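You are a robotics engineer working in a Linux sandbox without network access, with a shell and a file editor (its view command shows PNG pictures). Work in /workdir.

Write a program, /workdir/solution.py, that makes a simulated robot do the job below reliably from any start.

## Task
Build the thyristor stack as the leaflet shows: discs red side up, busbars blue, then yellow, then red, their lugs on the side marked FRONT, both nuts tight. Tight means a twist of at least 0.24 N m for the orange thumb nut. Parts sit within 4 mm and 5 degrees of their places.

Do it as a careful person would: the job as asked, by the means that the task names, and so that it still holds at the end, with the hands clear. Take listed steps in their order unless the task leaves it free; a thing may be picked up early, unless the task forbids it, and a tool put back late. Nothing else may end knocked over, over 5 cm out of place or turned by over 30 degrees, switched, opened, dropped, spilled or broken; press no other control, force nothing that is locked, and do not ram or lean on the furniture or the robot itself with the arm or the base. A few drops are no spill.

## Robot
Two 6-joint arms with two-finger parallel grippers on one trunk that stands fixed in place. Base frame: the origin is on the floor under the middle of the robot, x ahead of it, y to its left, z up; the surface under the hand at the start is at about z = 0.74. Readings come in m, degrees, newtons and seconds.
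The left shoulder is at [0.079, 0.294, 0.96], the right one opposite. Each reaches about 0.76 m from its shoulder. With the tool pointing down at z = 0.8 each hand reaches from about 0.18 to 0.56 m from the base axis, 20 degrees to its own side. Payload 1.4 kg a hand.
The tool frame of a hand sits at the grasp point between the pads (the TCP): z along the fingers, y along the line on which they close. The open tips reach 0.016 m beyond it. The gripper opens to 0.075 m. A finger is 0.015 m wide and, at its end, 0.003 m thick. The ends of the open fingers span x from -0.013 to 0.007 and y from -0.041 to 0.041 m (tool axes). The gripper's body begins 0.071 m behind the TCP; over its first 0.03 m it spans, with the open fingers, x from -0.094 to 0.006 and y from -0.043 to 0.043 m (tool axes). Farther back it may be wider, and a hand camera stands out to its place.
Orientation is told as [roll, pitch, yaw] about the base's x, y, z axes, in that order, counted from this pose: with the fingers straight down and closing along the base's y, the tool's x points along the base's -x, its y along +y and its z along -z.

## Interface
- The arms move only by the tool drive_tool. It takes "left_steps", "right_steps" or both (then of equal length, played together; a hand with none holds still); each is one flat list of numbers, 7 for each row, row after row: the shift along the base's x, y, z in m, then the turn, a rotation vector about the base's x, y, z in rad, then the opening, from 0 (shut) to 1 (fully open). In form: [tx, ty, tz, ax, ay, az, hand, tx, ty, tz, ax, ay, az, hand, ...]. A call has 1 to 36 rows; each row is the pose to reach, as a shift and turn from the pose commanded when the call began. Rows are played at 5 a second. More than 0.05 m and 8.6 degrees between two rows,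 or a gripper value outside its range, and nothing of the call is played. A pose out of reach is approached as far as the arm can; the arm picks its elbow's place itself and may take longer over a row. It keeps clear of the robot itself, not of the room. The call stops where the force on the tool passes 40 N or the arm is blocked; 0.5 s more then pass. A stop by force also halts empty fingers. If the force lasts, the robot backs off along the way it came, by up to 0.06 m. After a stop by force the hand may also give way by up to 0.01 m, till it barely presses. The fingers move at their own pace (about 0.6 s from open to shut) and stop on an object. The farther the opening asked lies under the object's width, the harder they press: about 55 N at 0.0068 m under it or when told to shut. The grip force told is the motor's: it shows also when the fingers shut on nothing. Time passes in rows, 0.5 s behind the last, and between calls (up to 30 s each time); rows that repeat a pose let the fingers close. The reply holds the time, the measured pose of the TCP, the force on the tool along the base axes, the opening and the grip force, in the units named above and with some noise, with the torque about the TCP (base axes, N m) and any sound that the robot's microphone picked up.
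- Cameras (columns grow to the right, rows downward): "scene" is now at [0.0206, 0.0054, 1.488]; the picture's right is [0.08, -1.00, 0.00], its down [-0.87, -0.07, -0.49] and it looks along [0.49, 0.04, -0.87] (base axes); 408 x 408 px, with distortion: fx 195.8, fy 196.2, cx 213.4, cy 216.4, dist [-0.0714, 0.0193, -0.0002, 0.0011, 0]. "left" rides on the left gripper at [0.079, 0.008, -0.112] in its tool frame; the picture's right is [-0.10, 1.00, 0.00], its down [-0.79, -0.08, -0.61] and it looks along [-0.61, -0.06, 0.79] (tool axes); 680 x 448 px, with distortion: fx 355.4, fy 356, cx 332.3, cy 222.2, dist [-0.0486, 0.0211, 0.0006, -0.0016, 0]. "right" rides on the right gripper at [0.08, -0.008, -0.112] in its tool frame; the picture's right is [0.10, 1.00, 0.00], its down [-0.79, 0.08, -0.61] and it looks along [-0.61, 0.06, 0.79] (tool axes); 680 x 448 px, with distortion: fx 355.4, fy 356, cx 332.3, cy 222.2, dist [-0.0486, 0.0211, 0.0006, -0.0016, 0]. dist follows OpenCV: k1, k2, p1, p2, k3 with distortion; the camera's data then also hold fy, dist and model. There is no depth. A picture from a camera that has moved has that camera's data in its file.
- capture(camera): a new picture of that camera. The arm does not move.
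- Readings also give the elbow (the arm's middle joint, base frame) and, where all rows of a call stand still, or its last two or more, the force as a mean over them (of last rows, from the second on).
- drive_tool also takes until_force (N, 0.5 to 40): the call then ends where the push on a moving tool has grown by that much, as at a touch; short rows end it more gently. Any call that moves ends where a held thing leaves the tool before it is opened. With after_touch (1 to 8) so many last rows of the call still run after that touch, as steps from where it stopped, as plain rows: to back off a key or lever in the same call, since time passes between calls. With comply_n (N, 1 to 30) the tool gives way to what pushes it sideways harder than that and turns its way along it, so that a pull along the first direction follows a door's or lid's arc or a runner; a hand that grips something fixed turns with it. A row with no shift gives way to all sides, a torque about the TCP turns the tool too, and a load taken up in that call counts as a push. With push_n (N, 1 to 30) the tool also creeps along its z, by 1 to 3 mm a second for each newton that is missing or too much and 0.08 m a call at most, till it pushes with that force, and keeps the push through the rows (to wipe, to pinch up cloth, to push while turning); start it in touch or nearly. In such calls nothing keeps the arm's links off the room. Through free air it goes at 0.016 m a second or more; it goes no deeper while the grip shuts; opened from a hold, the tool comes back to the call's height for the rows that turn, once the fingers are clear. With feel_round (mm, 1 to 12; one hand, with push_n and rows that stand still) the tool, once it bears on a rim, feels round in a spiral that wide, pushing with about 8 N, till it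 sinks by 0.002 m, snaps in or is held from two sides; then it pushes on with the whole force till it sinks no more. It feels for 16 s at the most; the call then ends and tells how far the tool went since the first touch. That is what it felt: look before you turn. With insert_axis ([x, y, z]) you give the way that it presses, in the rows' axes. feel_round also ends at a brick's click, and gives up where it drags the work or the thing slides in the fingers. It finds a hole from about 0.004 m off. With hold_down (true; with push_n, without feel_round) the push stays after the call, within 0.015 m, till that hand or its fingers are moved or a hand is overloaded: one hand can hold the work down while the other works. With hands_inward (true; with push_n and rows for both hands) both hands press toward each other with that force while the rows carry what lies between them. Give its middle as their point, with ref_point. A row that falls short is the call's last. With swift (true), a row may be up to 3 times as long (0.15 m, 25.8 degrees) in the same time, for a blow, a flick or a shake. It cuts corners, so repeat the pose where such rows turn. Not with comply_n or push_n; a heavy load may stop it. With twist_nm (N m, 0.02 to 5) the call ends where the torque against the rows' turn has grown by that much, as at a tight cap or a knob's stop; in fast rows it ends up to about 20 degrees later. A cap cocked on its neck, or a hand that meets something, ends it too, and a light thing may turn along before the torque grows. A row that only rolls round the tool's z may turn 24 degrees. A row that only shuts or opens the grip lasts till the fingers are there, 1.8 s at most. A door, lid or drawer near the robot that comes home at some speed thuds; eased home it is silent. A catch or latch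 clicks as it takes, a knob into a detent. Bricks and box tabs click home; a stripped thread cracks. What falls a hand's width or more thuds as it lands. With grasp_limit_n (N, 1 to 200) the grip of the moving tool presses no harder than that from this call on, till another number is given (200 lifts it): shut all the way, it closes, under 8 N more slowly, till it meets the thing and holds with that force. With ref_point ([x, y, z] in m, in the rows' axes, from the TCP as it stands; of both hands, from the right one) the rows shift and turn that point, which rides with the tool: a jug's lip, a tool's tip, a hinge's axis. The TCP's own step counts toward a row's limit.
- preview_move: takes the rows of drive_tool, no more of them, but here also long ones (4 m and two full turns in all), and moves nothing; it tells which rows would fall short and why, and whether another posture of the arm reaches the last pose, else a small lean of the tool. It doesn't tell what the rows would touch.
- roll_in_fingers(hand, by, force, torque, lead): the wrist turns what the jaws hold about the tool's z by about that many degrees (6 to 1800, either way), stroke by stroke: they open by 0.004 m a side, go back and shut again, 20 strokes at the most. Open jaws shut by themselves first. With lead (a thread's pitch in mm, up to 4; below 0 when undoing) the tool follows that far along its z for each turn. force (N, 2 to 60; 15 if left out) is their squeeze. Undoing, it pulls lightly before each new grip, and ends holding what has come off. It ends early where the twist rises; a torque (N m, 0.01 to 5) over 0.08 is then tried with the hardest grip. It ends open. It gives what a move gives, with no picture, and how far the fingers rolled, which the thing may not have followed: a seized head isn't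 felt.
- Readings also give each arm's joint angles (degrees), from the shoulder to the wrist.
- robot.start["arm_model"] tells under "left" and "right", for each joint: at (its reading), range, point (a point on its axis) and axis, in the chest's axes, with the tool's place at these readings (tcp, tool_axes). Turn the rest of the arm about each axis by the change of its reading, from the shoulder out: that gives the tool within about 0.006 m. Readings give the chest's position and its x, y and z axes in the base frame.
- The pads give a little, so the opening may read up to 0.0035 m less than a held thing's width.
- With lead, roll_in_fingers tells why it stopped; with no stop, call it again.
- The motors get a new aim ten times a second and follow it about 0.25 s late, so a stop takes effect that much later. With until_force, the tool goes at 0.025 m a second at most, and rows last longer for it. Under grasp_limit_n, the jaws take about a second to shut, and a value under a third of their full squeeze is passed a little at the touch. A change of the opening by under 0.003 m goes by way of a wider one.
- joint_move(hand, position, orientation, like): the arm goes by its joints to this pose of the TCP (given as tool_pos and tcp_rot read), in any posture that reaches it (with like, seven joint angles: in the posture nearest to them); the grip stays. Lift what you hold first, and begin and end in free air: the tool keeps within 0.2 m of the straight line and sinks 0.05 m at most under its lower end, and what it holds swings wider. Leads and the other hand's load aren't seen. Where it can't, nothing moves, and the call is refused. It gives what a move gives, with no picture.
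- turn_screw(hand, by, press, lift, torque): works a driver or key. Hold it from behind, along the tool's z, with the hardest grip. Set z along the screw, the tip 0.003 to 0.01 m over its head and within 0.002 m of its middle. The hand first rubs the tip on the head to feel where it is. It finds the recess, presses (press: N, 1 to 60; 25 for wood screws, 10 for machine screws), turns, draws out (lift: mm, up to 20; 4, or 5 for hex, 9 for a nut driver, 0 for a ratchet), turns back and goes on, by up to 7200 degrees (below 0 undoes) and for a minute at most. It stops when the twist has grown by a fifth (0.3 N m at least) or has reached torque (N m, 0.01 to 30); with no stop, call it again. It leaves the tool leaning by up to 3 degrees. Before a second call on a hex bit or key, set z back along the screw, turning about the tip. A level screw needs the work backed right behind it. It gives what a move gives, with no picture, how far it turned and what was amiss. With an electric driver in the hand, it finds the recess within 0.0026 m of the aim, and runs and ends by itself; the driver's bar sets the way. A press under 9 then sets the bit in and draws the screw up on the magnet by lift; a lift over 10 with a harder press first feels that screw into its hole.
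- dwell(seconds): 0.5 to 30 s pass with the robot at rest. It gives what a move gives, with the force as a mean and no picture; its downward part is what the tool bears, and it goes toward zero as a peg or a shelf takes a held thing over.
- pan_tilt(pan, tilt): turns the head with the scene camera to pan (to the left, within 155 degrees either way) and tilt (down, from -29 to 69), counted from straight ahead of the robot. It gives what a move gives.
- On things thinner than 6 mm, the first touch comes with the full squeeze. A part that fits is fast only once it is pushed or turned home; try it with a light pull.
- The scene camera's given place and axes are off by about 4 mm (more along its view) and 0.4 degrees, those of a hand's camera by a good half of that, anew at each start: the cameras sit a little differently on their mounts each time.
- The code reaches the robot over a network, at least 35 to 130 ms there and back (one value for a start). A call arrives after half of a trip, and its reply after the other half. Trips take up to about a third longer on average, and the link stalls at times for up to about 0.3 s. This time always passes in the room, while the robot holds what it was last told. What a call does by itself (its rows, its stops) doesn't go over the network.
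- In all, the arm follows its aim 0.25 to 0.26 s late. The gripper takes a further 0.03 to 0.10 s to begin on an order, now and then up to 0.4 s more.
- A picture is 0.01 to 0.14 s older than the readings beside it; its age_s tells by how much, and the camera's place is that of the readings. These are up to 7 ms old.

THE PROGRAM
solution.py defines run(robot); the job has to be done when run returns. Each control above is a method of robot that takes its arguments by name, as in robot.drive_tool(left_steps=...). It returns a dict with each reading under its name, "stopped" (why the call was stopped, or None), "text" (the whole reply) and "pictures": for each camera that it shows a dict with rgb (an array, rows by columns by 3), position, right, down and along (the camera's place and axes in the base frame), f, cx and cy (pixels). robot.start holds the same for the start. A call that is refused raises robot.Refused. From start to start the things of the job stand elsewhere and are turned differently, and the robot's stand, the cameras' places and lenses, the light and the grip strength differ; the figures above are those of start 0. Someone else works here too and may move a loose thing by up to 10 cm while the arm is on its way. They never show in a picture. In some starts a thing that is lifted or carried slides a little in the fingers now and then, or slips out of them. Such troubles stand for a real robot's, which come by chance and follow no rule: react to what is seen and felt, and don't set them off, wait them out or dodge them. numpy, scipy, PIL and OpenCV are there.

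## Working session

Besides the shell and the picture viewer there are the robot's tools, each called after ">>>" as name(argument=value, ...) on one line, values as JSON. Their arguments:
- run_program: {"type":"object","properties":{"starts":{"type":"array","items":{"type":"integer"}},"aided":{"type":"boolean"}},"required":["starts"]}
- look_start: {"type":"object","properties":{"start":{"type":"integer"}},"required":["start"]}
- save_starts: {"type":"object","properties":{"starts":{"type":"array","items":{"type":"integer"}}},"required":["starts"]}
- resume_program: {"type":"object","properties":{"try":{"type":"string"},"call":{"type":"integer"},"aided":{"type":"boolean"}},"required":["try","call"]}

Start 0 reads:
time: 0.0
left_tool_pos: [0.3436, 0.1927, 0.9736]
left_tcp_rot: [-0.3, 0.3, 0.0]
left_ft_force: [0.2, 0.1, 0.5]
left_ft_torque: [0.01, -0.01, -0.01]
left_opening: 0.075
left_grip_force: 0.0
left_joint angles: [18.0, 16.1, 0.0, 87.6, 76.4, 89.6, 18.0]
left_elbow: [0.1489, 0.2708, 1.214]
right_tool_pos: [0.3125, -0.1177, 0.973]
right_tcp_rot: [-0.3, 0.0, 0.3]
right_ft_force: [-0.1, -0.3, 0.3]
right_ft_torque: [-0.01, -0.01, 0.05]
right_opening: 0.075
right_grip_force: 0.0
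right_joint angles: [31.7, 16.8, 0.0, 86.8, 76.5, 90.3, 31.4]
right_elbow: [0.1421, -0.2489, 1.2129]
chest position: [-0.0002, -0.0, 0.9599]
chest axes: [[1.0, 0.0002, 0.0], [-0.0002, 1.0, 0.0], [0.0, 0.0, 1.0]]
head pan, tilt: [4.7, 60.4]
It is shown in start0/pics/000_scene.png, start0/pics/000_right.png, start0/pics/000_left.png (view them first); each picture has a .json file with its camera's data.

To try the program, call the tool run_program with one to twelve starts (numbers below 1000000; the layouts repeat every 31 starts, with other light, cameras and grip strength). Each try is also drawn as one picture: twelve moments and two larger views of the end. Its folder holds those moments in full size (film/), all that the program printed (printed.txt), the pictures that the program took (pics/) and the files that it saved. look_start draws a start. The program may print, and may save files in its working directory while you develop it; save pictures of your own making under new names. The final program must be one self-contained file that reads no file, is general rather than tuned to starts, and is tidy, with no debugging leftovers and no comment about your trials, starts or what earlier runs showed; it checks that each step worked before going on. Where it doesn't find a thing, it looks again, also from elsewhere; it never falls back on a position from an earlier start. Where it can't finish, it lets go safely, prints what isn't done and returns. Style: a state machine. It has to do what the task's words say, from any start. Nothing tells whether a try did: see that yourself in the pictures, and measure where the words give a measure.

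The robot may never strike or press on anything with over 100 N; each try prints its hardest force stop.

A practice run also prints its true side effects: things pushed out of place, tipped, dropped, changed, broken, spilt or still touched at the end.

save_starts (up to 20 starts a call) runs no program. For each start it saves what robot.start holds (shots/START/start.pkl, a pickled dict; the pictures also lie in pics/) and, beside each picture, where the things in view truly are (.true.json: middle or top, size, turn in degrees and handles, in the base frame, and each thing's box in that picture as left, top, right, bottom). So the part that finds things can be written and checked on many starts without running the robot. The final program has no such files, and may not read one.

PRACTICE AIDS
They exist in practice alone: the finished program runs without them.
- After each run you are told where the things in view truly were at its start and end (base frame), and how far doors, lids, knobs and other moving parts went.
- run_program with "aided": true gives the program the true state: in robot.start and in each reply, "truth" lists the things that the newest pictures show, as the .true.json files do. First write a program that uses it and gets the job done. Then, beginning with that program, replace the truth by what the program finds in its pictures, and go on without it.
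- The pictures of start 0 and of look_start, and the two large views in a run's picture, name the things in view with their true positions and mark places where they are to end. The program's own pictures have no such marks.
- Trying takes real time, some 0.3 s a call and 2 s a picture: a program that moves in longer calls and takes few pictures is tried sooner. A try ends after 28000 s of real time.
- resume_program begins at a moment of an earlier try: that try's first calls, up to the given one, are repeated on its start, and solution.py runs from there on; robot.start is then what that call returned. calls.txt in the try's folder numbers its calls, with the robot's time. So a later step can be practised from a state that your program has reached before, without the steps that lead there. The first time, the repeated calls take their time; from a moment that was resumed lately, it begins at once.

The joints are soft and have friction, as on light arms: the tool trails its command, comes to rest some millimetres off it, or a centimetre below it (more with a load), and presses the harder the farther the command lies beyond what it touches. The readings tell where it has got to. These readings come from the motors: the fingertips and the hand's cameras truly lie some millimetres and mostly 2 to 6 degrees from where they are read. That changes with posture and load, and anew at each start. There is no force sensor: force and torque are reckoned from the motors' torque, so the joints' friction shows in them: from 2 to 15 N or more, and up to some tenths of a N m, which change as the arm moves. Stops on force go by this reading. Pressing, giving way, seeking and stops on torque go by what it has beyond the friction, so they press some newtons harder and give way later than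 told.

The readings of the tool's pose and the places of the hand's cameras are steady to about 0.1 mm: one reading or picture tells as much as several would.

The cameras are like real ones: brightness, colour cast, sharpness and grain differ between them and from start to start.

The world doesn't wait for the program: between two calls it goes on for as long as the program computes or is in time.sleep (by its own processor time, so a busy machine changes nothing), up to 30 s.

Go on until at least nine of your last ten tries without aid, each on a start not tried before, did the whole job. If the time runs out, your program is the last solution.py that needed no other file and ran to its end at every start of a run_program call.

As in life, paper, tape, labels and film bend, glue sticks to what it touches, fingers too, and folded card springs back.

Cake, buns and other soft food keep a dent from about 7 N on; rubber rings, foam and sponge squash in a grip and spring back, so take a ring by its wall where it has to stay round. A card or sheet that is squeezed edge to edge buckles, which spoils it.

```bash
cd /workdir; ls -la . start0 start0/pics; cat start0/pics/*.json; nproc; free -g
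```

```text
.:
total 16
drwxr-xr-x  4 agent agent 4096 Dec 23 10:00 .
drwxr-xr-x 22 root  root  4096 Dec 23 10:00 ..
drwxr-xr-x  2 agent agent 4096 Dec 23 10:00 pics
drwxr-xr-x  3 agent agent 4096 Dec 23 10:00 start0

start0:
total 12
drwxr-xr-x 3 agent agent 4096 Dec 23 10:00 .
drwxr-xr-x 4 agent agent 4096 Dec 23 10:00 ..
drwxr-xr-x 2 agent agent 4096 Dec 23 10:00 pics

start0/pics:
total 1092
drwxr-xr-x 2 agent agent   4096 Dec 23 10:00 .
drwxr-xr-x 3 agent agent   4096 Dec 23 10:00 ..
-rw-r--r-- 1 agent agent    279 Jan  1  1970 000_left.json
-rw-r--r-- 1 agent agent 421659 Jan  1  1970 000_left.png
-rw-r--r-- 1 agent agent    278 Jan  1  1970 000_right.json
-rw-r--r-- 1 agent agent 454155 Jan  1  1970 000_right.png
-rw-r--r-- 1 agent agent    275 Jan  1  1970 000_scene.json
-rw-r--r-- 1 agent agent 219444 Jan  1  1970 000_scene.png
{"position": [0.2641, 0.2018, 1.0868], "right": [0.0973, 0.9952, -0.0049], "down": [0.7899, -0.0743, 0.6088], "along": [0.6055, -0.0631, -0.7933], "f": 355.4, "cx": 332.3, "cy": 222.2, "fy": 356.0, "dist": [-0.0486, 0.0211, 0.0006, -0.0016, 0], "model": "radial", "age_s": 0.032}{"position": [0.2329, -0.1252, 1.0852], "right": [-0.1036, 0.9946, -0.0047], "down": [0.7858, 0.0847, 0.6127], "along": [0.6098, 0.0598, -0.7903], "f": 355.4, "cx": 332.3, "cy": 222.2, "fy": 356.0, "dist": [-0.0486, 0.0211, 0.0006, -0.0016, 0], "model": "radial", "age_s": 0.04}{"position": [0.0206, 0.0054, 1.488], "right": [0.082, -0.9966, 0.0], "down": [-0.8664, -0.0713, -0.4941], "along": [0.4925, 0.0405, -0.8694], "f": 195.8, "cx": 213.4, "cy": 216.4, "fy": 196.2, "dist": [-0.0714, 0.0193, -0.0002, 0.0011, 0], "model": "radial", "age_s": 0.019}2
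               total        used        free      shared  buff/cache   available
Mem:               3           0           3           0           0           3
Swap:              0           0           0
```

View /workdir/start0/pics/000_scene.png

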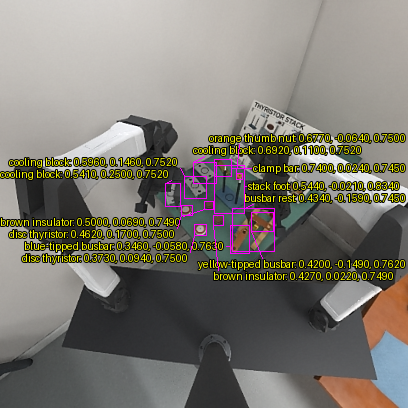

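View /workdir/start0/pics/000_right.png

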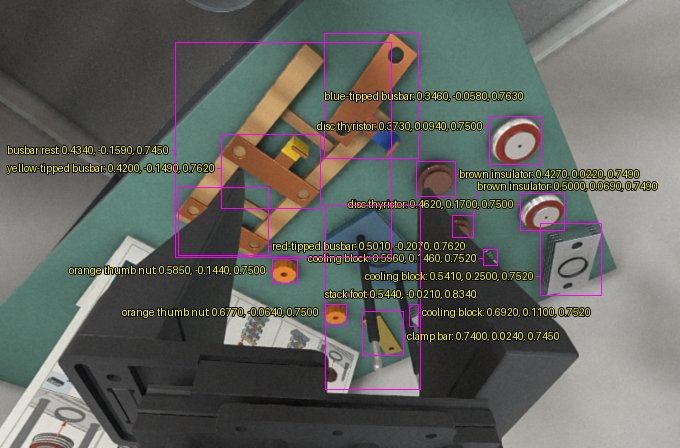

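View /workdir/start0/pics/000_left.png

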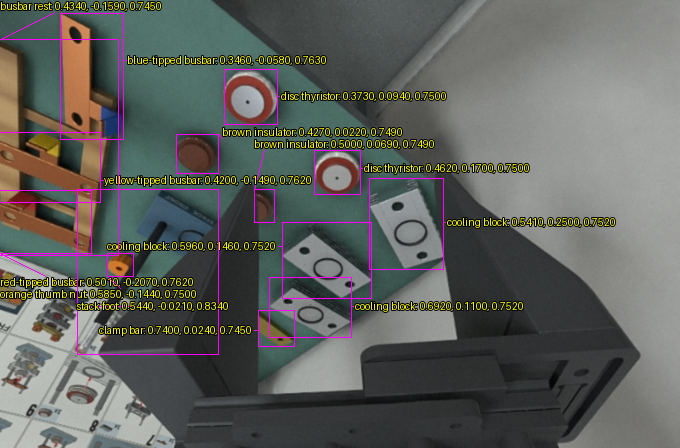

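>>> save_starts(starts=[0,1,2,3,4,5,6,7,8,9,10,11,12,13,14,15,16,17,18,19])

```text
shots/0: start.pkl, pics/000_scene.true.json, pics/000_right.true.json, pics/000_left.true.json
shots/1: start.pkl, pics/000_scene.true.json, pics/000_right.true.json, pics/000_left.true.json
shots/2: start.pkl, pics/000_scene.true.json, pics/000_right.true.json, pics/000_left.true.json
shots/3: start.pkl, pics/000_scene.true.json, pics/000_right.true.json, pics/000_left.true.json
shots/4: start.pkl, pics/000_scene.true.json, pics/000_right.true.json, pics/000_left.true.json
shots/5: start.pkl, pics/000_scene.true.json, pics/000_right.true.json, pics/000_left.true.json
shots/6: start.pkl, pics/000_scene.true.json, pics/000_right.true.json, pics/000_left.true.json
shots/7: start.pkl, pics/000_scene.true.json, pics/000_right.true.json, pics/000_left.true.json
shots/8: start.pkl, pics/000_scene.true.json, pics/000_right.true.json, pics/000_left.true.json
shots/9: start.pkl, pics/000_scene.true.json, pics/000_right.true.json, pics/000_left.true.json
shots/10: start.pkl, pics/000_scene.true.json, pics/000_right.true.json, pics/000_left.true.json
shots/11: start.pkl, pics/000_scene.true.json, pics/000_right.true.json, pics/000_left.true.json
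shots/12: start.pkl, pics/000_scene.true.json, pics/000_right.true.json, pics/000_left.true.json
shots/13: start.pkl, pics/000_scene.true.json, pics/000_right.true.json, pics/000_left.true.json
shots/14: start.pkl, pics/000_scene.true.json, pics/000_right.true.json, pics/000_left.true.json
shots/15: start.pkl, pics/000_scene.true.json, pics/000_right.true.json, pics/000_left.true.json
shots/16: start.pkl, pics/000_scene.true.json, pics/000_right.true.json, pics/000_left.true.json
shots/17: start.pkl, pics/000_scene.true.json, pics/000_right.true.json, pics/000_left.true.json
shots/18: start.pkl, pics/000_scene.true.json, pics/000_right.true.json, pics/000_left.true.json
shots/19: start.pkl, pics/000_scene.true.json, pics/000_right.true.json, pics/000_left.true.json
```

>>> look_start(start=1)

```text
time: 0.0
left_tool_pos: [0.3077, 0.1289, 0.9737]
left_tcp_rot: [-0.3, 0.1, -0.1]
left_ft_force: [-0.5, 0.6, 0.6]
left_ft_torque: [0.04, 0.02, 0.0]
left_opening: 0.075
left_grip_force: 0.0
left_joint angles: [30.3, 14.5, 0.0, 89.7, 75.8, 89.7, 30.2]
left_elbow: [0.134, 0.2571, 1.2159]
right_tool_pos: [0.2587, -0.0839, 1.0092]
right_tcp_rot: [0.2, 0.3, 0.1]
right_ft_force: [0.8, -0.6, 0.0]
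right_ft_torque: [-0.01, -0.01, -0.01]
right_opening: 0.075
right_grip_force: 0.2
right_joint angles: [41.5, 12.0, 0.0, 84.7, 83.4, 89.7, 41.4]
right_elbow: [0.116, -0.2499, 1.218]
chest position: [0.0001, 0.0001, 0.9601]
chest axes: [[1.0, 0.0002, 0.0], [-0.0002, 1.0, 0.0], [0.0, 0.0, 1.0]]
head pan, tilt: [-2.3, 61.7]
pictures: runs/002_start1/pics/000_scene.png, runs/002_start1/pics/000_right.png, runs/002_start1/pics/000_left.png
```

```bash
cd /workdir; ls -R shots/0 runs pics; python3 -c "
import json,pickle
for c in ['scene']:
    d=json.load(open(f'shots/0/pics/000_{c}.true.json'))
    print(type(d))
    for t in (d if isinstance(d,list) else d.items()): print(t)
s=pickle.load(open('shots/0/start.pkl','rb'))
for k,v in s.items():
    if k=='pictures':
        for c,p in v.items(): print(c,{a:(b if a!='rgb' else b.shape) for a,b in p.items()})
    else: print(k,':',v)
"; python3 -V; pip list 2>/dev/null
```

```text
pics:

runs:
002_start1

runs/002_start1:
pics

runs/002_start1/pics:
000_left.json
000_left.png
000_right.json
000_right.png
000_scene.json
000_scene.png

shots/0:
pics
start.pkl

shots/0/pics:
000_left.json
000_left.png
000_left.true.json
000_right.json
000_right.png
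000_right.true.json
000_scene.json
000_scene.png
000_scene.true.json
<class 'dict'>
('time_s', 0.0)
('things', [{'name': 'brown insulator', 'centre': [0.5, 0.069, 0.749], 'size': [0.042, 0.042, 0.018], 'yaw': -132.0, 'tilt': 0, 'foot_top_z': [0.74, 0.758], 'box': [204, 201, 213, 209]}, {'name': 'blue-tipped busbar', 'centre': [0.346, -0.058, 0.763], 'size': [0.108, 0.065, 0.024], 'yaw': 152.0, 'tilt': 17, 'foot_top_z': [0.74, 0.785], 'box': [230, 225, 249, 253]}, {'name': 'cooling block', 'centre': [0.541, 0.25, 0.752], 'size': [0.11, 0.056, 0.025], 'yaw': -158.0, 'tilt': 0, 'foot_top_z': [0.74, 0.765], 'box': [165, 183, 180, 206]}, {'name': 'disc thyristor', 'centre': [0.462, 0.17, 0.75], 'size': [0.05, 0.05, 0.02], 'yaw': -149.0, 'tilt': 0, 'foot_top_z': [0.74, 0.76], 'box': [181, 205, 192, 215]}, {'name': 'yellow-tipped busbar', 'centre': [0.42, -0.149, 0.762], 'size': [0.108, 0.065, 0.024], 'yaw': -125.0, 'tilt': 0, 'foot_top_z': [0.75, 0.774], 'box': [251, 212, 273, 231]}, {'name': 'cooling block', 'centre': [0.596, 0.146, 0.752], 'size': [0.11, 0.056, 0.025], 'yaw': -142.0, 'tilt': 0, 'foot_top_z': [0.74, 0.765], 'box': [184, 176, 206, 198]}, {'name': 'disc thyristor', 'centre': [0.373, 0.094, 0.75], 'size': [0.05, 0.05, 0.02], 'yaw': 146.0, 'tilt': 0, 'foot_top_z': [0.74, 0.76], 'box': [194, 224, 206, 235]}, {'name': 'red-tipped busbar', 'centre': [0.501, -0.207, 0.762], 'size': [0.108, 0.065, 0.024], 'yaw': -125.0, 'tilt': 0, 'foot_top_z': [0.75, 0.774]}, {'name': 'cooling block', 'centre': [0.692, 0.11, 0.752], 'size': [0.11, 0.056, 0.025], 'yaw': -137.0, 'tilt': 0, 'foot_top_z': [0.74, 0.765], 'box': [193, 162, 216, 183]}, {'name': 'brown insulator', 'centre': [0.427, 0.022, 0.749], 'size': [0.042, 0.042, 0.018], 'yaw': 24.0, 'tilt': 0, 'foot_top_z': [0.74, 0.758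], 'box': [213, 215, 223, 225]}, {'name': 'clamp bar', 'centre': [0.74, 0.024, 0.745], 'size': [0.116, 0.03, 0.01], 'yaw': -149.0, 'tilt': 0, 'foot_top_z': [0.74, 0.75], 'box': [214, 159, 231, 176]}, {'name': 'orange thumb nut', 'centre': [0.677, -0.064, 0.75], 'size': [0.032, 0.032, 0.02], 'yaw': 118.0, 'tilt': 0, 'foot_top_z': [0.74, 0.76], 'box': [236, 173, 242, 179]}, {'name': 'orange thumb nut', 'centre': [0.585, -0.144, 0.75], 'size': [0.032, 0.032, 0.02], 'yaw': 67.0, 'tilt': 0, 'foot_top_z': [0.74, 0.76]}, {'name': 'busbar rest', 'centre': [0.434, -0.159, 0.745], 'size': [0.108, 0.25, 0.01], 'yaw': -125.0, 'tilt': 0, 'foot_top_z': [0.74, 0.75], 'box': [232, 208, 274, 251]}, {'name': 'stack foot', 'centre': [0.544, -0.021, 0.834], 'size': [0.13, 0.075, 0.188], 'yaw': -135.0, 'tilt': 0, 'foot_top_z': [0.74, 0.928], 'box': [214, 165, 244, 213]}])
stopped : None
text : time: 0.0
left_tool_pos: [0.3436, 0.1927, 0.9736]
left_tcp_rot: [-0.3, 0.3, 0.0]
left_ft_force: [0.2, 0.1, 0.5]
left_ft_torque: [0.01, -0.01, -0.01]
left_opening: 0.075
left_grip_force: 0.0
left_joint angles: [18.0, 16.1, 0.0, 87.6, 76.4, 89.6, 18.0]
left_elbow: [0.1489, 0.2708, 1.214]
right_tool_pos: [0.3125, -0.1177, 0.973]
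right_tcp_rot: [-0.3, 0.0, 0.3]
right_ft_force: [-0.1, -0.3, 0.3]
right_ft_torque: [-0.01, -0.01, 0.05]
right_opening: 0.075
right_grip_force: 0.0
right_joint angles: [31.7, 16.8, 0.0, 86.8, 76.5, 90.3, 31.4]
right_elbow: [0.1421, -0.2489, 1.2129]
chest position: [-0.0002, -0.0, 0.9599]
chest axes: [[1.0, 0.0002, 0.0], [-0.0002, 1.0, 0.0], [0.0, 0.0, 1.0]]
head pan, tilt: [4.7, 60.4]
time : 0.0
left_tool_pos : [0.3436, 0.1927, 0.9736]
left_tcp_rot : [-0.3, 0.3, 0.0]
left_ft_force : [0.2, 0.1, 0.5]
left_ft_torque : [0.01, -0.01, -0.01]
left_opening : 0.075
left_grip_force : 0.0
left_joint angles : [18.0, 16.1, 0.0, 87.6, 76.4, 89.6, 18.0]
left_elbow : [0.1489, 0.2708, 1.214]
right_tool_pos : [0.3125, -0.1177, 0.973]
right_tcp_rot : [-0.3, 0.0, 0.3]
right_ft_force : [-0.1, -0.3, 0.3]
right_ft_torque : [-0.01, -0.01, 0.05]
right_opening : 0.075
right_grip_force : 0.0
right_joint angles : [31.7, 16.8, 0.0, 86.8, 76.5, 90.3, 31.4]
right_elbow : [0.1421, -0.2489, 1.2129]
chest position : [-0.0002, -0.0, 0.9599]
chest axes : [[1.0, 0.0002, 0.0], [-0.0002, 1.0, 0.0], [0.0, 0.0, 1.0]]
head pan, tilt : [4.7, 60.4]
scene {'position': array([0.0206, 0.0054, 1.488 ]), 'right': array([ 0.082 , -0.9966,  0.    ]), 'down': array([-0.8664, -0.0713, -0.4941]), 'along': array([ 0.4925,  0.0405, -0.8694]), 'f': 195.8, 'cx': 213.4, 'cy': 216.4, 'fy': 196.2, 'dist': array([-0.0714,  0.0193, -0.0002,  0.0011,  0.    ]), 'model': 'radial', 'age_s': 0.019, 'rgb': (408, 408, 3)}
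right {'position': array([ 0.2329, -0.1252,  1.0852]), 'right': array([-0.1036,  0.9946, -0.0047]), 'down': array([0.7858, 0.0847, 0.6127]), 'along': array([ 0.6098,  0.0598, -0.7903]), 'f': 355.4, 'cx': 332.3, 'cy': 222.2, 'fy': 356.0, 'dist': array([-0.0486,  0.0211,  0.0006, -0.0016,  0.    ]), 'model': 'radial', 'age_s': 0.04, 'rgb': (448, 680, 3)}
left {'position': array([0.2641, 0.2018, 1.0868]), 'right': array([ 0.0973,  0.9952, -0.0049]), 'down': array([ 0.7899, -0.0743,  0.6088]), 'along': array([ 0.6055, -0.0631, -0.7933]), 'f': 355.4, 'cx': 332.3, 'cy': 222.2, 'fy': 356.0, 'dist': array([-0.0486,  0.0211,  0.0006, -0.0016,  0.    ]), 'model': 'radial', 'age_s': 0.032, 'rgb': (448, 680, 3)}
arm_model : {'left': {'at': [17.97, 16.12, 0.0, 87.64, 76.42, 89.62, 17.97], 'range': [[-148.0, 173.0], [-88.0, 118.0], [0.0, 0.0], [2.0, 175.0], [-88.0, 88.0], [2.0, 178.0], [-118.0, 118.0]], 'point': [[0.06, 0.3, -0.0409], [0.079, 0.2938, 0.0], [0.079, 0.2938, 0.0], [0.1487, 0.2712, 0.2536], [0.3887, 0.1934, 0.2536], [0.426, 0.1813, 0.1795], [0.3883, 0.1933, 0.1443]], 'axis': [[0.0, 0.0, -1.0], [0.3086, 0.9512, 0.0], [0.0, 0.0, 0.0], [0.3086, 0.9512, 0.0], [0.3086, 0.9512, 0.0], [0.9512, -0.3086, -0.0031], [0.005, 0.0054, 1.0]], 'slides': [False, False, False, False, False, False, False], 'tcp': [0.3436, 0.1926, 0.0135], 'tool_axes': [[-1.0, 0.0001, 0.005], [0.0, 1.0, -0.0054], [-0.005, -0.0054, -1.0]]}, 'right': {'at': [31.72, 16.8, 0.0, 86.8, 76.51, 90.27, 31.4], 'range': [[-148.0, 173.0], [-88.0, 118.0], [0.0, 0.0], [2.0, 175.0], [-88.0, 88.0], [2.0, 178.0], [-118.0, 118.0]], 'point': [[0.06, -0.3, -0.0409], [0.077, -0.2895, 0.0], [0.077, -0.2895, 0.0], [0.1419, -0.2493, 0.2527], [0.3565, -0.1167, 0.2534], [0.39, -0.0961, 0.1793], [0.3564, -0.117, 0.1441]], 'axis': [[0.0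, 0.0, 1.0], [-0.5258, 0.8506, 0.0], [0.0, 0.0, 0.0], [-0.5258, 0.8506, 0.0], [-0.5258, 0.8506, 0.0], [-0.8506, -0.5257, 0.0021], [0.0007, -0.0051, -1.0]], 'slides': [False, False, False, False, False, False, False], 'tcp': [0.3125, -0.1179, 0.0131], 'tool_axes': [[-1.0, -0.0056, -0.0007], [-0.0056, 1.0, -0.0051], [0.0007, -0.0051, -1.0]]}}
Python 3.13.15
```

View /workdir/runs/002_start1/pics/000_scene.png

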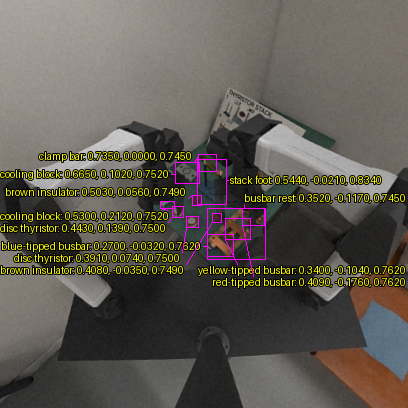

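```bash
cd /workdir; cat > survey.py <<'E'
import json,sys,os
import numpy as np
for s in range(31):
    if not os.path.exists(f'shots/{s}'): continue
    seen={}
    for c in ['scene','left','right']:
        for t in json.load(open(f'shots/{s}/pics/000_{c}.true.json'))['things']:
            seen[(t['name'],tuple(t['centre']))]=t
    print('start',s)
    for k,t in sorted(seen.items()):
        print('   ',t['name'],t['centre'],t['size'],t['yaw'],t['tilt'],t['foot_top_z'], {a:b for a,b in t.items() if a not in('name','centre','size','yaw','tilt','foot_top_z','box')})
E
python3 survey.py | head -130
python3 - <<'E'
import pickle,cv2,numpy as np
ims=[]
for s in range(20):
    p=pickle.load(open(f'/workdir/shots/{s}/start.pkl','rb'))['pictures']['scene']
    im=p['rgb'][:,:,::-1].copy()
    print(s,im.shape,p['f'],p['cx'],p['cy'],p['position'])
    im=cv2.resize(im,(408,408))
    cv2.putText(im,str(s),(5,25),0,1,(0,0,255),2)
    ims.append(im)
cv2.imwrite('/workdir/m.png',np.vstack([np.hstack(ims[i*5:i*5+5]) for i in range(4)]))
E
```

```text
start 0
    blue-tipped busbar [0.346, -0.058, 0.763] [0.108, 0.065, 0.024] 152.0 17 [0.74, 0.785] {}
    brown insulator [0.427, 0.022, 0.749] [0.042, 0.042, 0.018] 24.0 0 [0.74, 0.758] {}
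    brown insulator [0.5, 0.069, 0.749] [0.042, 0.042, 0.018] -132.0 0 [0.74, 0.758] {}
    busbar rest [0.434, -0.159, 0.745] [0.108, 0.25, 0.01] -125.0 0 [0.74, 0.75] {}
    clamp bar [0.74, 0.024, 0.745] [0.116, 0.03, 0.01] -149.0 0 [0.74, 0.75] {}
    cooling block [0.541, 0.25, 0.752] [0.11, 0.056, 0.025] -158.0 0 [0.74, 0.765] {}
    cooling block [0.596, 0.146, 0.752] [0.11, 0.056, 0.025] -142.0 0 [0.74, 0.765] {}
    cooling block [0.692, 0.11, 0.752] [0.11, 0.056, 0.025] -137.0 0 [0.74, 0.765] {}
    disc thyristor [0.373, 0.094, 0.75] [0.05, 0.05, 0.02] 146.0 0 [0.74, 0.76] {}
    disc thyristor [0.462, 0.17, 0.75] [0.05, 0.05, 0.02] -149.0 0 [0.74, 0.76] {}
    orange thumb nut [0.585, -0.144, 0.75] [0.032, 0.032, 0.02] 67.0 0 [0.74, 0.76] {}
    orange thumb nut [0.677, -0.064, 0.75] [0.032, 0.032, 0.02] 118.0 0 [0.74, 0.76] {}
    red-tipped busbar [0.501, -0.207, 0.762] [0.108, 0.065, 0.024] -125.0 0 [0.75, 0.774] {}
    stack foot [0.544, -0.021, 0.834] [0.13, 0.075, 0.188] -135.0 0 [0.74, 0.928] {}
    yellow-tipped busbar [0.42, -0.149, 0.762] [0.108, 0.065, 0.024] -125.0 0 [0.75, 0.774] {}
start 1
    blue-tipped busbar [0.27, -0.032, 0.762] [0.108, 0.065, 0.024] -136.0 0 [0.75, 0.774] {}
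    brown insulator [0.408, -0.035, 0.749] [0.042, 0.042, 0.018] -154.0 0 [0.74, 0.758] {}
    brown insulator [0.503, 0.056, 0.749] [0.042, 0.042, 0.018] -155.0 0 [0.74, 0.758] {}
    busbar rest [0.352, -0.117, 0.745] [0.108, 0.25, 0.01] -136.0 0 [0.74, 0.75] {}
    clamp bar [0.735, 0.0, 0.745] [0.116, 0.03, 0.01] 35.0 0 [0.74, 0.75] {}
    cooling block [0.53, 0.212, 0.752] [0.11, 0.056, 0.025] -148.0 0 [0.74, 0.765] {}
    cooling block [0.625, 0.175, 0.752] [0.11, 0.056, 0.025] -139.0 0 [0.74, 0.765] {}
    cooling block [0.665, 0.102, 0.752] [0.11, 0.056, 0.025] -135.0 0 [0.74, 0.765] {}
    disc thyristor [0.391, 0.074, 0.75] [0.05, 0.05, 0.02] -150.0 0 [0.74, 0.76] {}
    disc thyristor [0.443, 0.139, 0.75] [0.05, 0.05, 0.02] -168.0 0 [0.74, 0.76] {}
    orange thumb nut [0.588, -0.097, 0.75] [0.032, 0.032, 0.02] -154.0 0 [0.74, 0.76] {}
    orange thumb nut [0.65, -0.059, 0.75] [0.032, 0.032, 0.02] -52.0 0 [0.74, 0.76] {}
    red-tipped busbar [0.409, -0.176, 0.762] [0.108, 0.065, 0.024] -136.0 0 [0.75, 0.774] {}
    stack foot [0.544, -0.021, 0.834] [0.13, 0.075, 0.188] -135.0 0 [0.74, 0.928] {}
    yellow-tipped busbar [0.34, -0.104, 0.762] [0.108, 0.065, 0.024] -136.0 0 [0.75, 0.774] {}
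start 2
    blue-tipped busbar [0.326, -0.042, 0.762] [0.108, 0.065, 0.024] -137.0 0 [0.75, 0.774] {}
    brown insulator [0.301, 0.051, 0.749] [0.042, 0.042, 0.018] -159.0 0 [0.74, 0.758] {}
    brown insulator [0.459, 0.016, 0.749] [0.042, 0.042, 0.018] -146.0 0 [0.74, 0.758] {}
    busbar rest [0.406, -0.128, 0.745] [0.108, 0.25, 0.01] -137.0 0 [0.74, 0.75] {}
    clamp bar [0.736, 0.06, 0.745] [0.116, 0.03, 0.01] -145.0 0 [0.74, 0.75] {}
    cooling block [0.556, 0.261, 0.752] [0.11, 0.056, 0.025] -168.0 0 [0.74, 0.765] {}
    cooling block [0.574, 0.126, 0.752] [0.11, 0.056, 0.025] -133.0 0 [0.74, 0.765] {}
    cooling block [0.667, 0.105, 0.752] [0.11, 0.056, 0.025] -129.0 0 [0.74, 0.765] {}
    disc thyristor [0.392, 0.083, 0.75] [0.05, 0.05, 0.02] -138.0 0 [0.74, 0.76] {}
    disc thyristor [0.445, 0.163, 0.75] [0.05, 0.05, 0.02] -144.0 0 [0.74, 0.76] {}
    orange thumb nut [0.574, -0.119, 0.75] [0.032, 0.032, 0.02] -123.0 0 [0.74, 0.76] {}
    orange thumb nut [0.641, -0.1, 0.75] [0.032, 0.032, 0.02] 24.0 0 [0.74, 0.76] {}
    red-tipped busbar [0.462, -0.188, 0.762] [0.108, 0.065, 0.024] -137.0 0 [0.75, 0.774] {}
    stack foot [0.544, -0.021, 0.834] [0.13, 0.075, 0.188] -135.0 0 [0.74, 0.928] {}
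    yellow-tipped busbar [0.394, -0.115, 0.762] [0.108, 0.065, 0.024] -137.0 0 [0.75, 0.774] {}
start 3
    blue-tipped busbar [0.312, -0.014, 0.762] [0.108, 0.065, 0.024] -135.0 0 [0.75, 0.774] {}
    brown insulator [0.501, 0.06, 0.749] [0.042, 0.042, 0.018] -112.0 0 [0.74, 0.758] {}
    brown insulator [0.549, 0.119, 0.749] [0.042, 0.042, 0.018] -80.0 0 [0.74, 0.758] {}
    busbar rest [0.396, -0.097, 0.745] [0.108, 0.25, 0.01] -135.0 0 [0.74, 0.75] {}
    clamp bar [0.724, 0.031, 0.745] [0.116, 0.03, 0.01] -150.0 0 [0.74, 0.75] {}
    cooling block [0.537, 0.246, 0.752] [0.11, 0.056, 0.025] -138.0 0 [0.74, 0.765] {}
    cooling block [0.628, 0.194, 0.752] [0.11, 0.056, 0.025] 38.0 0 [0.74, 0.765] {}
    cooling block [0.691, 0.129, 0.752] [0.11, 0.056, 0.025] -123.0 0 [0.74, 0.765] {}
    disc thyristor [0.416, 0.04, 0.75] [0.05, 0.05, 0.02] -141.0 0 [0.74, 0.76] {}
    disc thyristor [0.444, 0.14, 0.75] [0.05, 0.05, 0.02] -136.0 0 [0.74, 0.76] {}
    orange thumb nut [0.609, -0.069, 0.75] [0.032, 0.032, 0.02] -115.0 0 [0.74, 0.76] {}
    orange thumb nut [0.683, -0.092, 0.75] [0.032, 0.032, 0.02] 4.0 0 [0.74, 0.76] {}
    red-tipped busbar [0.477, -0.159, 0.759] [0.108, 0.065, 0.024] 166.0 7 [0.74, 0.779] {}
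    stack foot [0.544, -0.021, 0.834] [0.13, 0.075, 0.188] -135.0 0 [0.74, 0.928] {}
    yellow-tipped busbar [0.383, -0.085, 0.762] [0.108, 0.065, 0.024] -135.0 0 [0.75, 0.774] {}
start 4
    blue-tipped busbar [0.293, -0.039, 0.762] [0.108, 0.065, 0.024] -135.0 0 [0.75, 0.774] {}
    brown insulator [0.459, 0.009, 0.749] [0.042, 0.042, 0.018] -123.0 0 [0.74, 0.758] {}
    brown insulator [0.481, 0.098, 0.749] [0.042, 0.042, 0.018] 50.0 0 [0.74, 0.758] {}
    busbar rest [0.376, -0.123, 0.745] [0.108, 0.25, 0.01] -135.0 0 [0.74, 0.75] {}
    clamp bar [0.705, 0.013, 0.745] [0.116, 0.03, 0.01] 58.0 0 [0.74, 0.75] {}
    cooling block [0.542, 0.234, 0.752] [0.11, 0.056, 0.025] -134.0 0 [0.74, 0.765] {}
    cooling block [0.625, 0.175, 0.752] [0.11, 0.056, 0.025] -126.0 0 [0.74, 0.765] {}
    cooling block [0.67, 0.087, 0.752] [0.11, 0.056, 0.025] -137.0 0 [0.74, 0.765] {}
    disc thyristor [0.364, 0.043, 0.75] [0.05, 0.05, 0.02] -166.0 0 [0.74, 0.76] {}
    disc thyristor [0.451, 0.166, 0.75] [0.05, 0.05, 0.02] 47.0 0 [0.74, 0.76] {}
    orange thumb nut [0.583, -0.136, 0.75] [0.032, 0.032, 0.02] -108.0 0 [0.74, 0.76] {}
    orange thumb nut [0.66, -0.082, 0.75] [0.032, 0.032, 0.02] -129.0 0 [0.74, 0.76] {}
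    red-tipped busbar [0.451, -0.199, 0.762] [0.108, 0.065, 0.024] -62.0 0 [0.75, 0.774] {}
    stack foot [0.544, -0.021, 0.834] [0.13, 0.075, 0.188] -135.0 0 [0.74, 0.928] {}
    yellow-tipped busbar [0.363, -0.11, 0.762] [0.108, 0.065, 0.024] -135.0 0 [0.75, 0.774] {}
start 5
    blue-tipped busbar [0.327, -0.052, 0.762] [0.108, 0.065, 0.024] -132.0 0 [0.75, 0.774] {}
    brown insulator [0.271, 0.005, 0.749] [0.042, 0.042, 0.018] 130.0 0 [0.74, 0.758] {}
    brown insulator [0.535, 0.08, 0.749] [0.042, 0.042, 0.018] -127.0 0 [0.74, 0.758] {}
    busbar rest [0.414, -0.131, 0.745] [0.108, 0.25, 0.01] -132.0 0 [0.74, 0.75] {}
    clamp bar [0.747, 0.047, 0.745] [0.116, 0.03, 0.01] -118.0 0 [0.74, 0.75] {}
    cooling block [0.54, 0.236, 0.752] [0.11, 0.056, 0.025] -111.0 0 [0.74, 0.765] {}
    cooling block [0.602, 0.164, 0.752] [0.11, 0.056, 0.025] -135.0 0 [0.74, 0.765] {}
    cooling block [0.667, 0.119, 0.752] [0.11, 0.056, 0.025] -129.0 0 [0.74, 0.765] {}
    disc thyristor [0.408, 0.036, 0.75] [0.05, 0.05, 0.02] -119.0 0 [0.74, 0.76] {}
    disc thyristor [0.455, 0.153, 0.75] [0.05, 0.05, 0.02] -125.0 0 [0.74, 0.76] {}
    orange thumb nut [0.565, -0.139, 0.75] [0.032, 0.032, 0.02] 101.0 0 [0.74, 0.76] {}
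    orange thumb nut [0.638, -0.056, 0.75] [0.032, 0.032, 0.02] 142.0 0 [0.74, 0.76] {}
    red-tipped busbar [0.483, -0.203, 0.758] [0.108, 0.065, 0.024] 124.0 9 [0.739, 0.777] {}
    stack foot [0.544, -0.021, 0.834] [0.13, 0.075, 0.188] -135.0 0 [0.74, 0.928] {}
    yellow-tipped busbar [0.401, -0.119, 0.762] [0.108, 0.065, 0.024] -132.0 0 [0.75, 0.774] {}
start 6
    blue-tipped busbar [0.251, -0.183, 0.762] [0.108, 0.065, 0.024] -135.0 0 [0.75, 0.774] {}
    brown insulator [0.25, -0.081, 0.749] [0.042, 0.042, 0.018] 58.0 0 [0.74, 0.758] {}
    brown insulator [0.59, 0.053, 0.749] [0.042, 0.042, 0.018] -34.0 0 [0.74, 0.758] {}
    busbar rest [0.334, -0.267, 0.745] [0.108, 0.25, 0.01] -135.0 0 [0.74, 0.75] {}
    clamp bar [0.678, -0.092, 0.745] [0.116, 0.03, 0.01] -127.0 0 [0.74, 0.75] {}
    cooling block [0.475, 0.086, 0.752] [0.11, 0.056, 0.025] -137.0 0 [0.74, 0.765] {}
    cooling block [0.508, -0.008, 0.752] [0.11, 0.056, 0.025] -133.0 0 [0.74, 0.765] {}
    cooling block [0.582, -0.057, 0.752] [0.11, 0.056, 0.025] -135.0 0 [0.74, 0.765] {}
    disc thyristor [0.326, -0.047, 0.75] [0.05, 0.05, 0.02] -145.0 0 [0.74, 0.76] {}
    disc thyristor [0.376, -0.137, 0.75] [0.05, 0.05, 0.02] 122.0 0 [0.74, 0.76] {}
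    leaflet [0.705, -0.362, 0.873] [0.42, 0.193, 0.265] -129.0 0 [0.74, 1.005] {}
    orange thumb nut [0.509, -0.243, 0.75] [0.032, 0.032, 0.02] -125.0 0 [0.74, 0.76] {}
    orange thumb nut [0.604, -0.188, 0.75] [0.032, 0.032, 0.02] -126.0 0 [0.74, 0.76] {}
    red-tipped busbar [0.424, -0.348, 0.763] [0.108, 0.065, 0.024] -76.0 10 [0.74, 0.786] {}
    stack foot [0.474, -0.163, 0.834] [0.13, 0.075, 0.188] -135.0 0 [0.74, 0.928] {}
    yellow-tipped busbar [0.322, -0.254, 0.762] [0.108, 0.065, 0.024] -135.0 0 [0.75, 0.774] {}
start 7
    blue-tipped busbar [0.296, -0.105, 0.761] [0.108, 0.065, 0.024] 146.0 10 [0.739, 0.783] {}
    brown insulator [0.405, -0.07, 0.749] [0.042, 0.042, 0.018] -140.0 0 [0.74, 0.758] {}
    brown insulator [0.46, -0.034, 0.749] [0.042, 0.042, 0.018] -133.0 0 [0.74, 0.758] {}
    busbar rest [0.353, -0.233, 0.745] [0.108, 0.25, 0.01] -139.0 0 [0.74, 0.75] {}
    clamp bar [0.7, -0.077, 0.745] [0.116, 0.03, 0.01] -132.0 0 [0.74, 0.75] {}
    cooling block [0.52, 0.143, 0.752] [0.11, 0.056, 0.025] 48.0 0 [0.74, 0.765] {}
    cooling block [0.547, 0.035, 0.752] [0.11, 0.056, 0.025] -125.0 0 [0.74, 0.765] {}
    cooling block [0.651, 0.006, 0.752] [0.11, 0.056, 0.025] -138.0 0 [0.74, 0.765] {}
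    disc thyristor [0.342, -0.022, 0.75] [0.05, 0.05, 0.02] -126.0 0 [0.74, 0.76] {}
    disc thyristor [0.424, 0.043, 0.75] [0.05, 0.05, 0.02] -141.0 0 [0.74, 0.76] {}
    leaflet [0.717, -0.324, 0.873] [0.42, 0.193, 0.265] -144.0 0 [0.74, 1.005] {}
    orange thumb nut [0.532, -0.223, 0.75] [0.032, 0.032, 0.02] -156.0 0 [0.74, 0.76] {}
    orange thumb nut [0.629, -0.143, 0.75] [0.032, 0.032, 0.02] -144.0 0 [0.74, 0.76] {}
    red-tipped busbar [0.432, -0.306, 0.762] [0.108, 0.065, 0.024] -152.0 0 [0.75, 0.774] {}
    stack foot [0.509, -0.127, 0.834] [0.13, 0.075, 0.188] -135.0 0 [0.74, 0.928] {}
    yellow-tipped busbar [0.342, -0.22, 0.762] [0.108, 0.065, 0.024] -139.0 0 [0.75, 0.774] {}
0 (408, 408, 3) 195.8 213.4 216.4 [0.0206 0.0054 1.488 ]
1 (408, 408, 3) 190.7 213.4 216.4 [ 0.0193 -0.0027  1.4866]
2 (408, 408, 3) 222.4 213.4 216.4 [1.3500e-02 7.0000e-04 1.4814e+00]
3 (408, 408, 3) 201.7 213.4 216.4 [0.0204 0.0076 1.488 ]
4 (408, 408, 3) 193.0 213.4 216.4 [0.0174 0.0113 1.4857]
5 (408, 408, 3) 241.6 213.4 216.4 [0.0264 0.0093 1.4948]
6 (408, 408, 3) 198.6 213.4 216.4 [ 0.0192 -0.0144  1.4857]
7 (408, 408, 3) 224.8 213.4 216.4 [ 0.019  -0.0105  1.4871]
8 (408, 408, 3) 184.8 213.4 216.4 [ 0.0213 -0.0098  1.4893]
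9 (408, 408, 3) 178.9 213.4 216.4 [ 0.0194 -0.004   1.4868]
10 (408, 408, 3) 187.0 213.4 216.4 [ 1.8800e-02 -1.3000e-03  1.4862e+00]
11 (408, 408, 3) 225.2 213.4 216.4 [0.0229 0.0098 1.491 ]
12 (408, 408, 3) 184.5 213.4 216.4 [ 0.0253 -0.0068  1.4933]
13 (408, 408, 3) 212.1 213.4 216.4 [ 0.0202 -0.0045  1.4875]
14 (408, 408, 3) 198.9 213.4 216.4 [ 0.0263 -0.0016  1.494 ]
15 (408, 408, 3) 198.1 213.4 216.4 [0.0215 0.0028 1.4888]
16 (408, 408, 3) 194.1 213.4 216.4 [0.02   0.0065 1.4875]
17 (408, 408, 3) 179.0 213.4 216.4 [0.0203 0.0039 1.4877]
18 (408, 408, 3) 224.9 213.4 216.4 [ 0.0177 -0.0054  1.4852]
19 (408, 408, 3) 198.1 213.4 216.4 [ 0.0188 -0.0081  1.4866]Traceback (most recent call last):
  File "/workdir/survey.py", line 11, in <module>
    print('   ',t['name'],t['centre'],t['size'],t['yaw'],t['tilt'],t['foot_top_z'], {a:b for a,b in t.items() if a not in('name','centre','size','yaw','tilt','foot_top_z','box')})
    ~~~~~^^^^^^^^^^^^^^^^^^^^^^^^^^^^^^^^^^^^^^^^^^^^^^^^^^^^^^^^^^^^^^^^^^^^^^^^^^^^^^^^^^^^^^^^^^^^^^^^^^^^^^^^^^^^^^^^^^^^^^^^^^^^^^^^^^^^^^^^^^^^^^^^^^^^^^^^^^^^^^^^^^^^^^^^^^
BrokenPipeError: [Errno 32] Broken pipe
```

>>> save_starts(starts=[20,21,22,23,24,25,26,27,28,29,30])

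```text
shots/20: start.pkl, pics/000_scene.true.json, pics/000_right.true.json, pics/000_left.true.json
shots/21: start.pkl, pics/000_scene.true.json, pics/000_right.true.json, pics/000_left.true.json
shots/22: start.pkl, pics/000_scene.true.json, pics/000_right.true.json, pics/000_left.true.json
shots/23: start.pkl, pics/000_scene.true.json, pics/000_right.true.json, pics/000_left.true.json
shots/24: start.pkl, pics/000_scene.true.json, pics/000_right.true.json, pics/000_left.true.json
shots/25: start.pkl, pics/000_scene.true.json, pics/000_right.true.json, pics/000_left.true.json
shots/26: start.pkl, pics/000_scene.true.json, pics/000_right.true.json, pics/000_left.true.json
shots/27: start.pkl, pics/000_scene.true.json, pics/000_right.true.json, pics/000_left.true.json
shots/28: start.pkl, pics/000_scene.true.json, pics/000_right.true.json, pics/000_left.true.json
shots/29: start.pkl, pics/000_scene.true.json, pics/000_right.true.json, pics/000_left.true.json
shots/30: start.pkl, pics/000_scene.true.json, pics/000_right.true.json, pics/000_left.true.json
```

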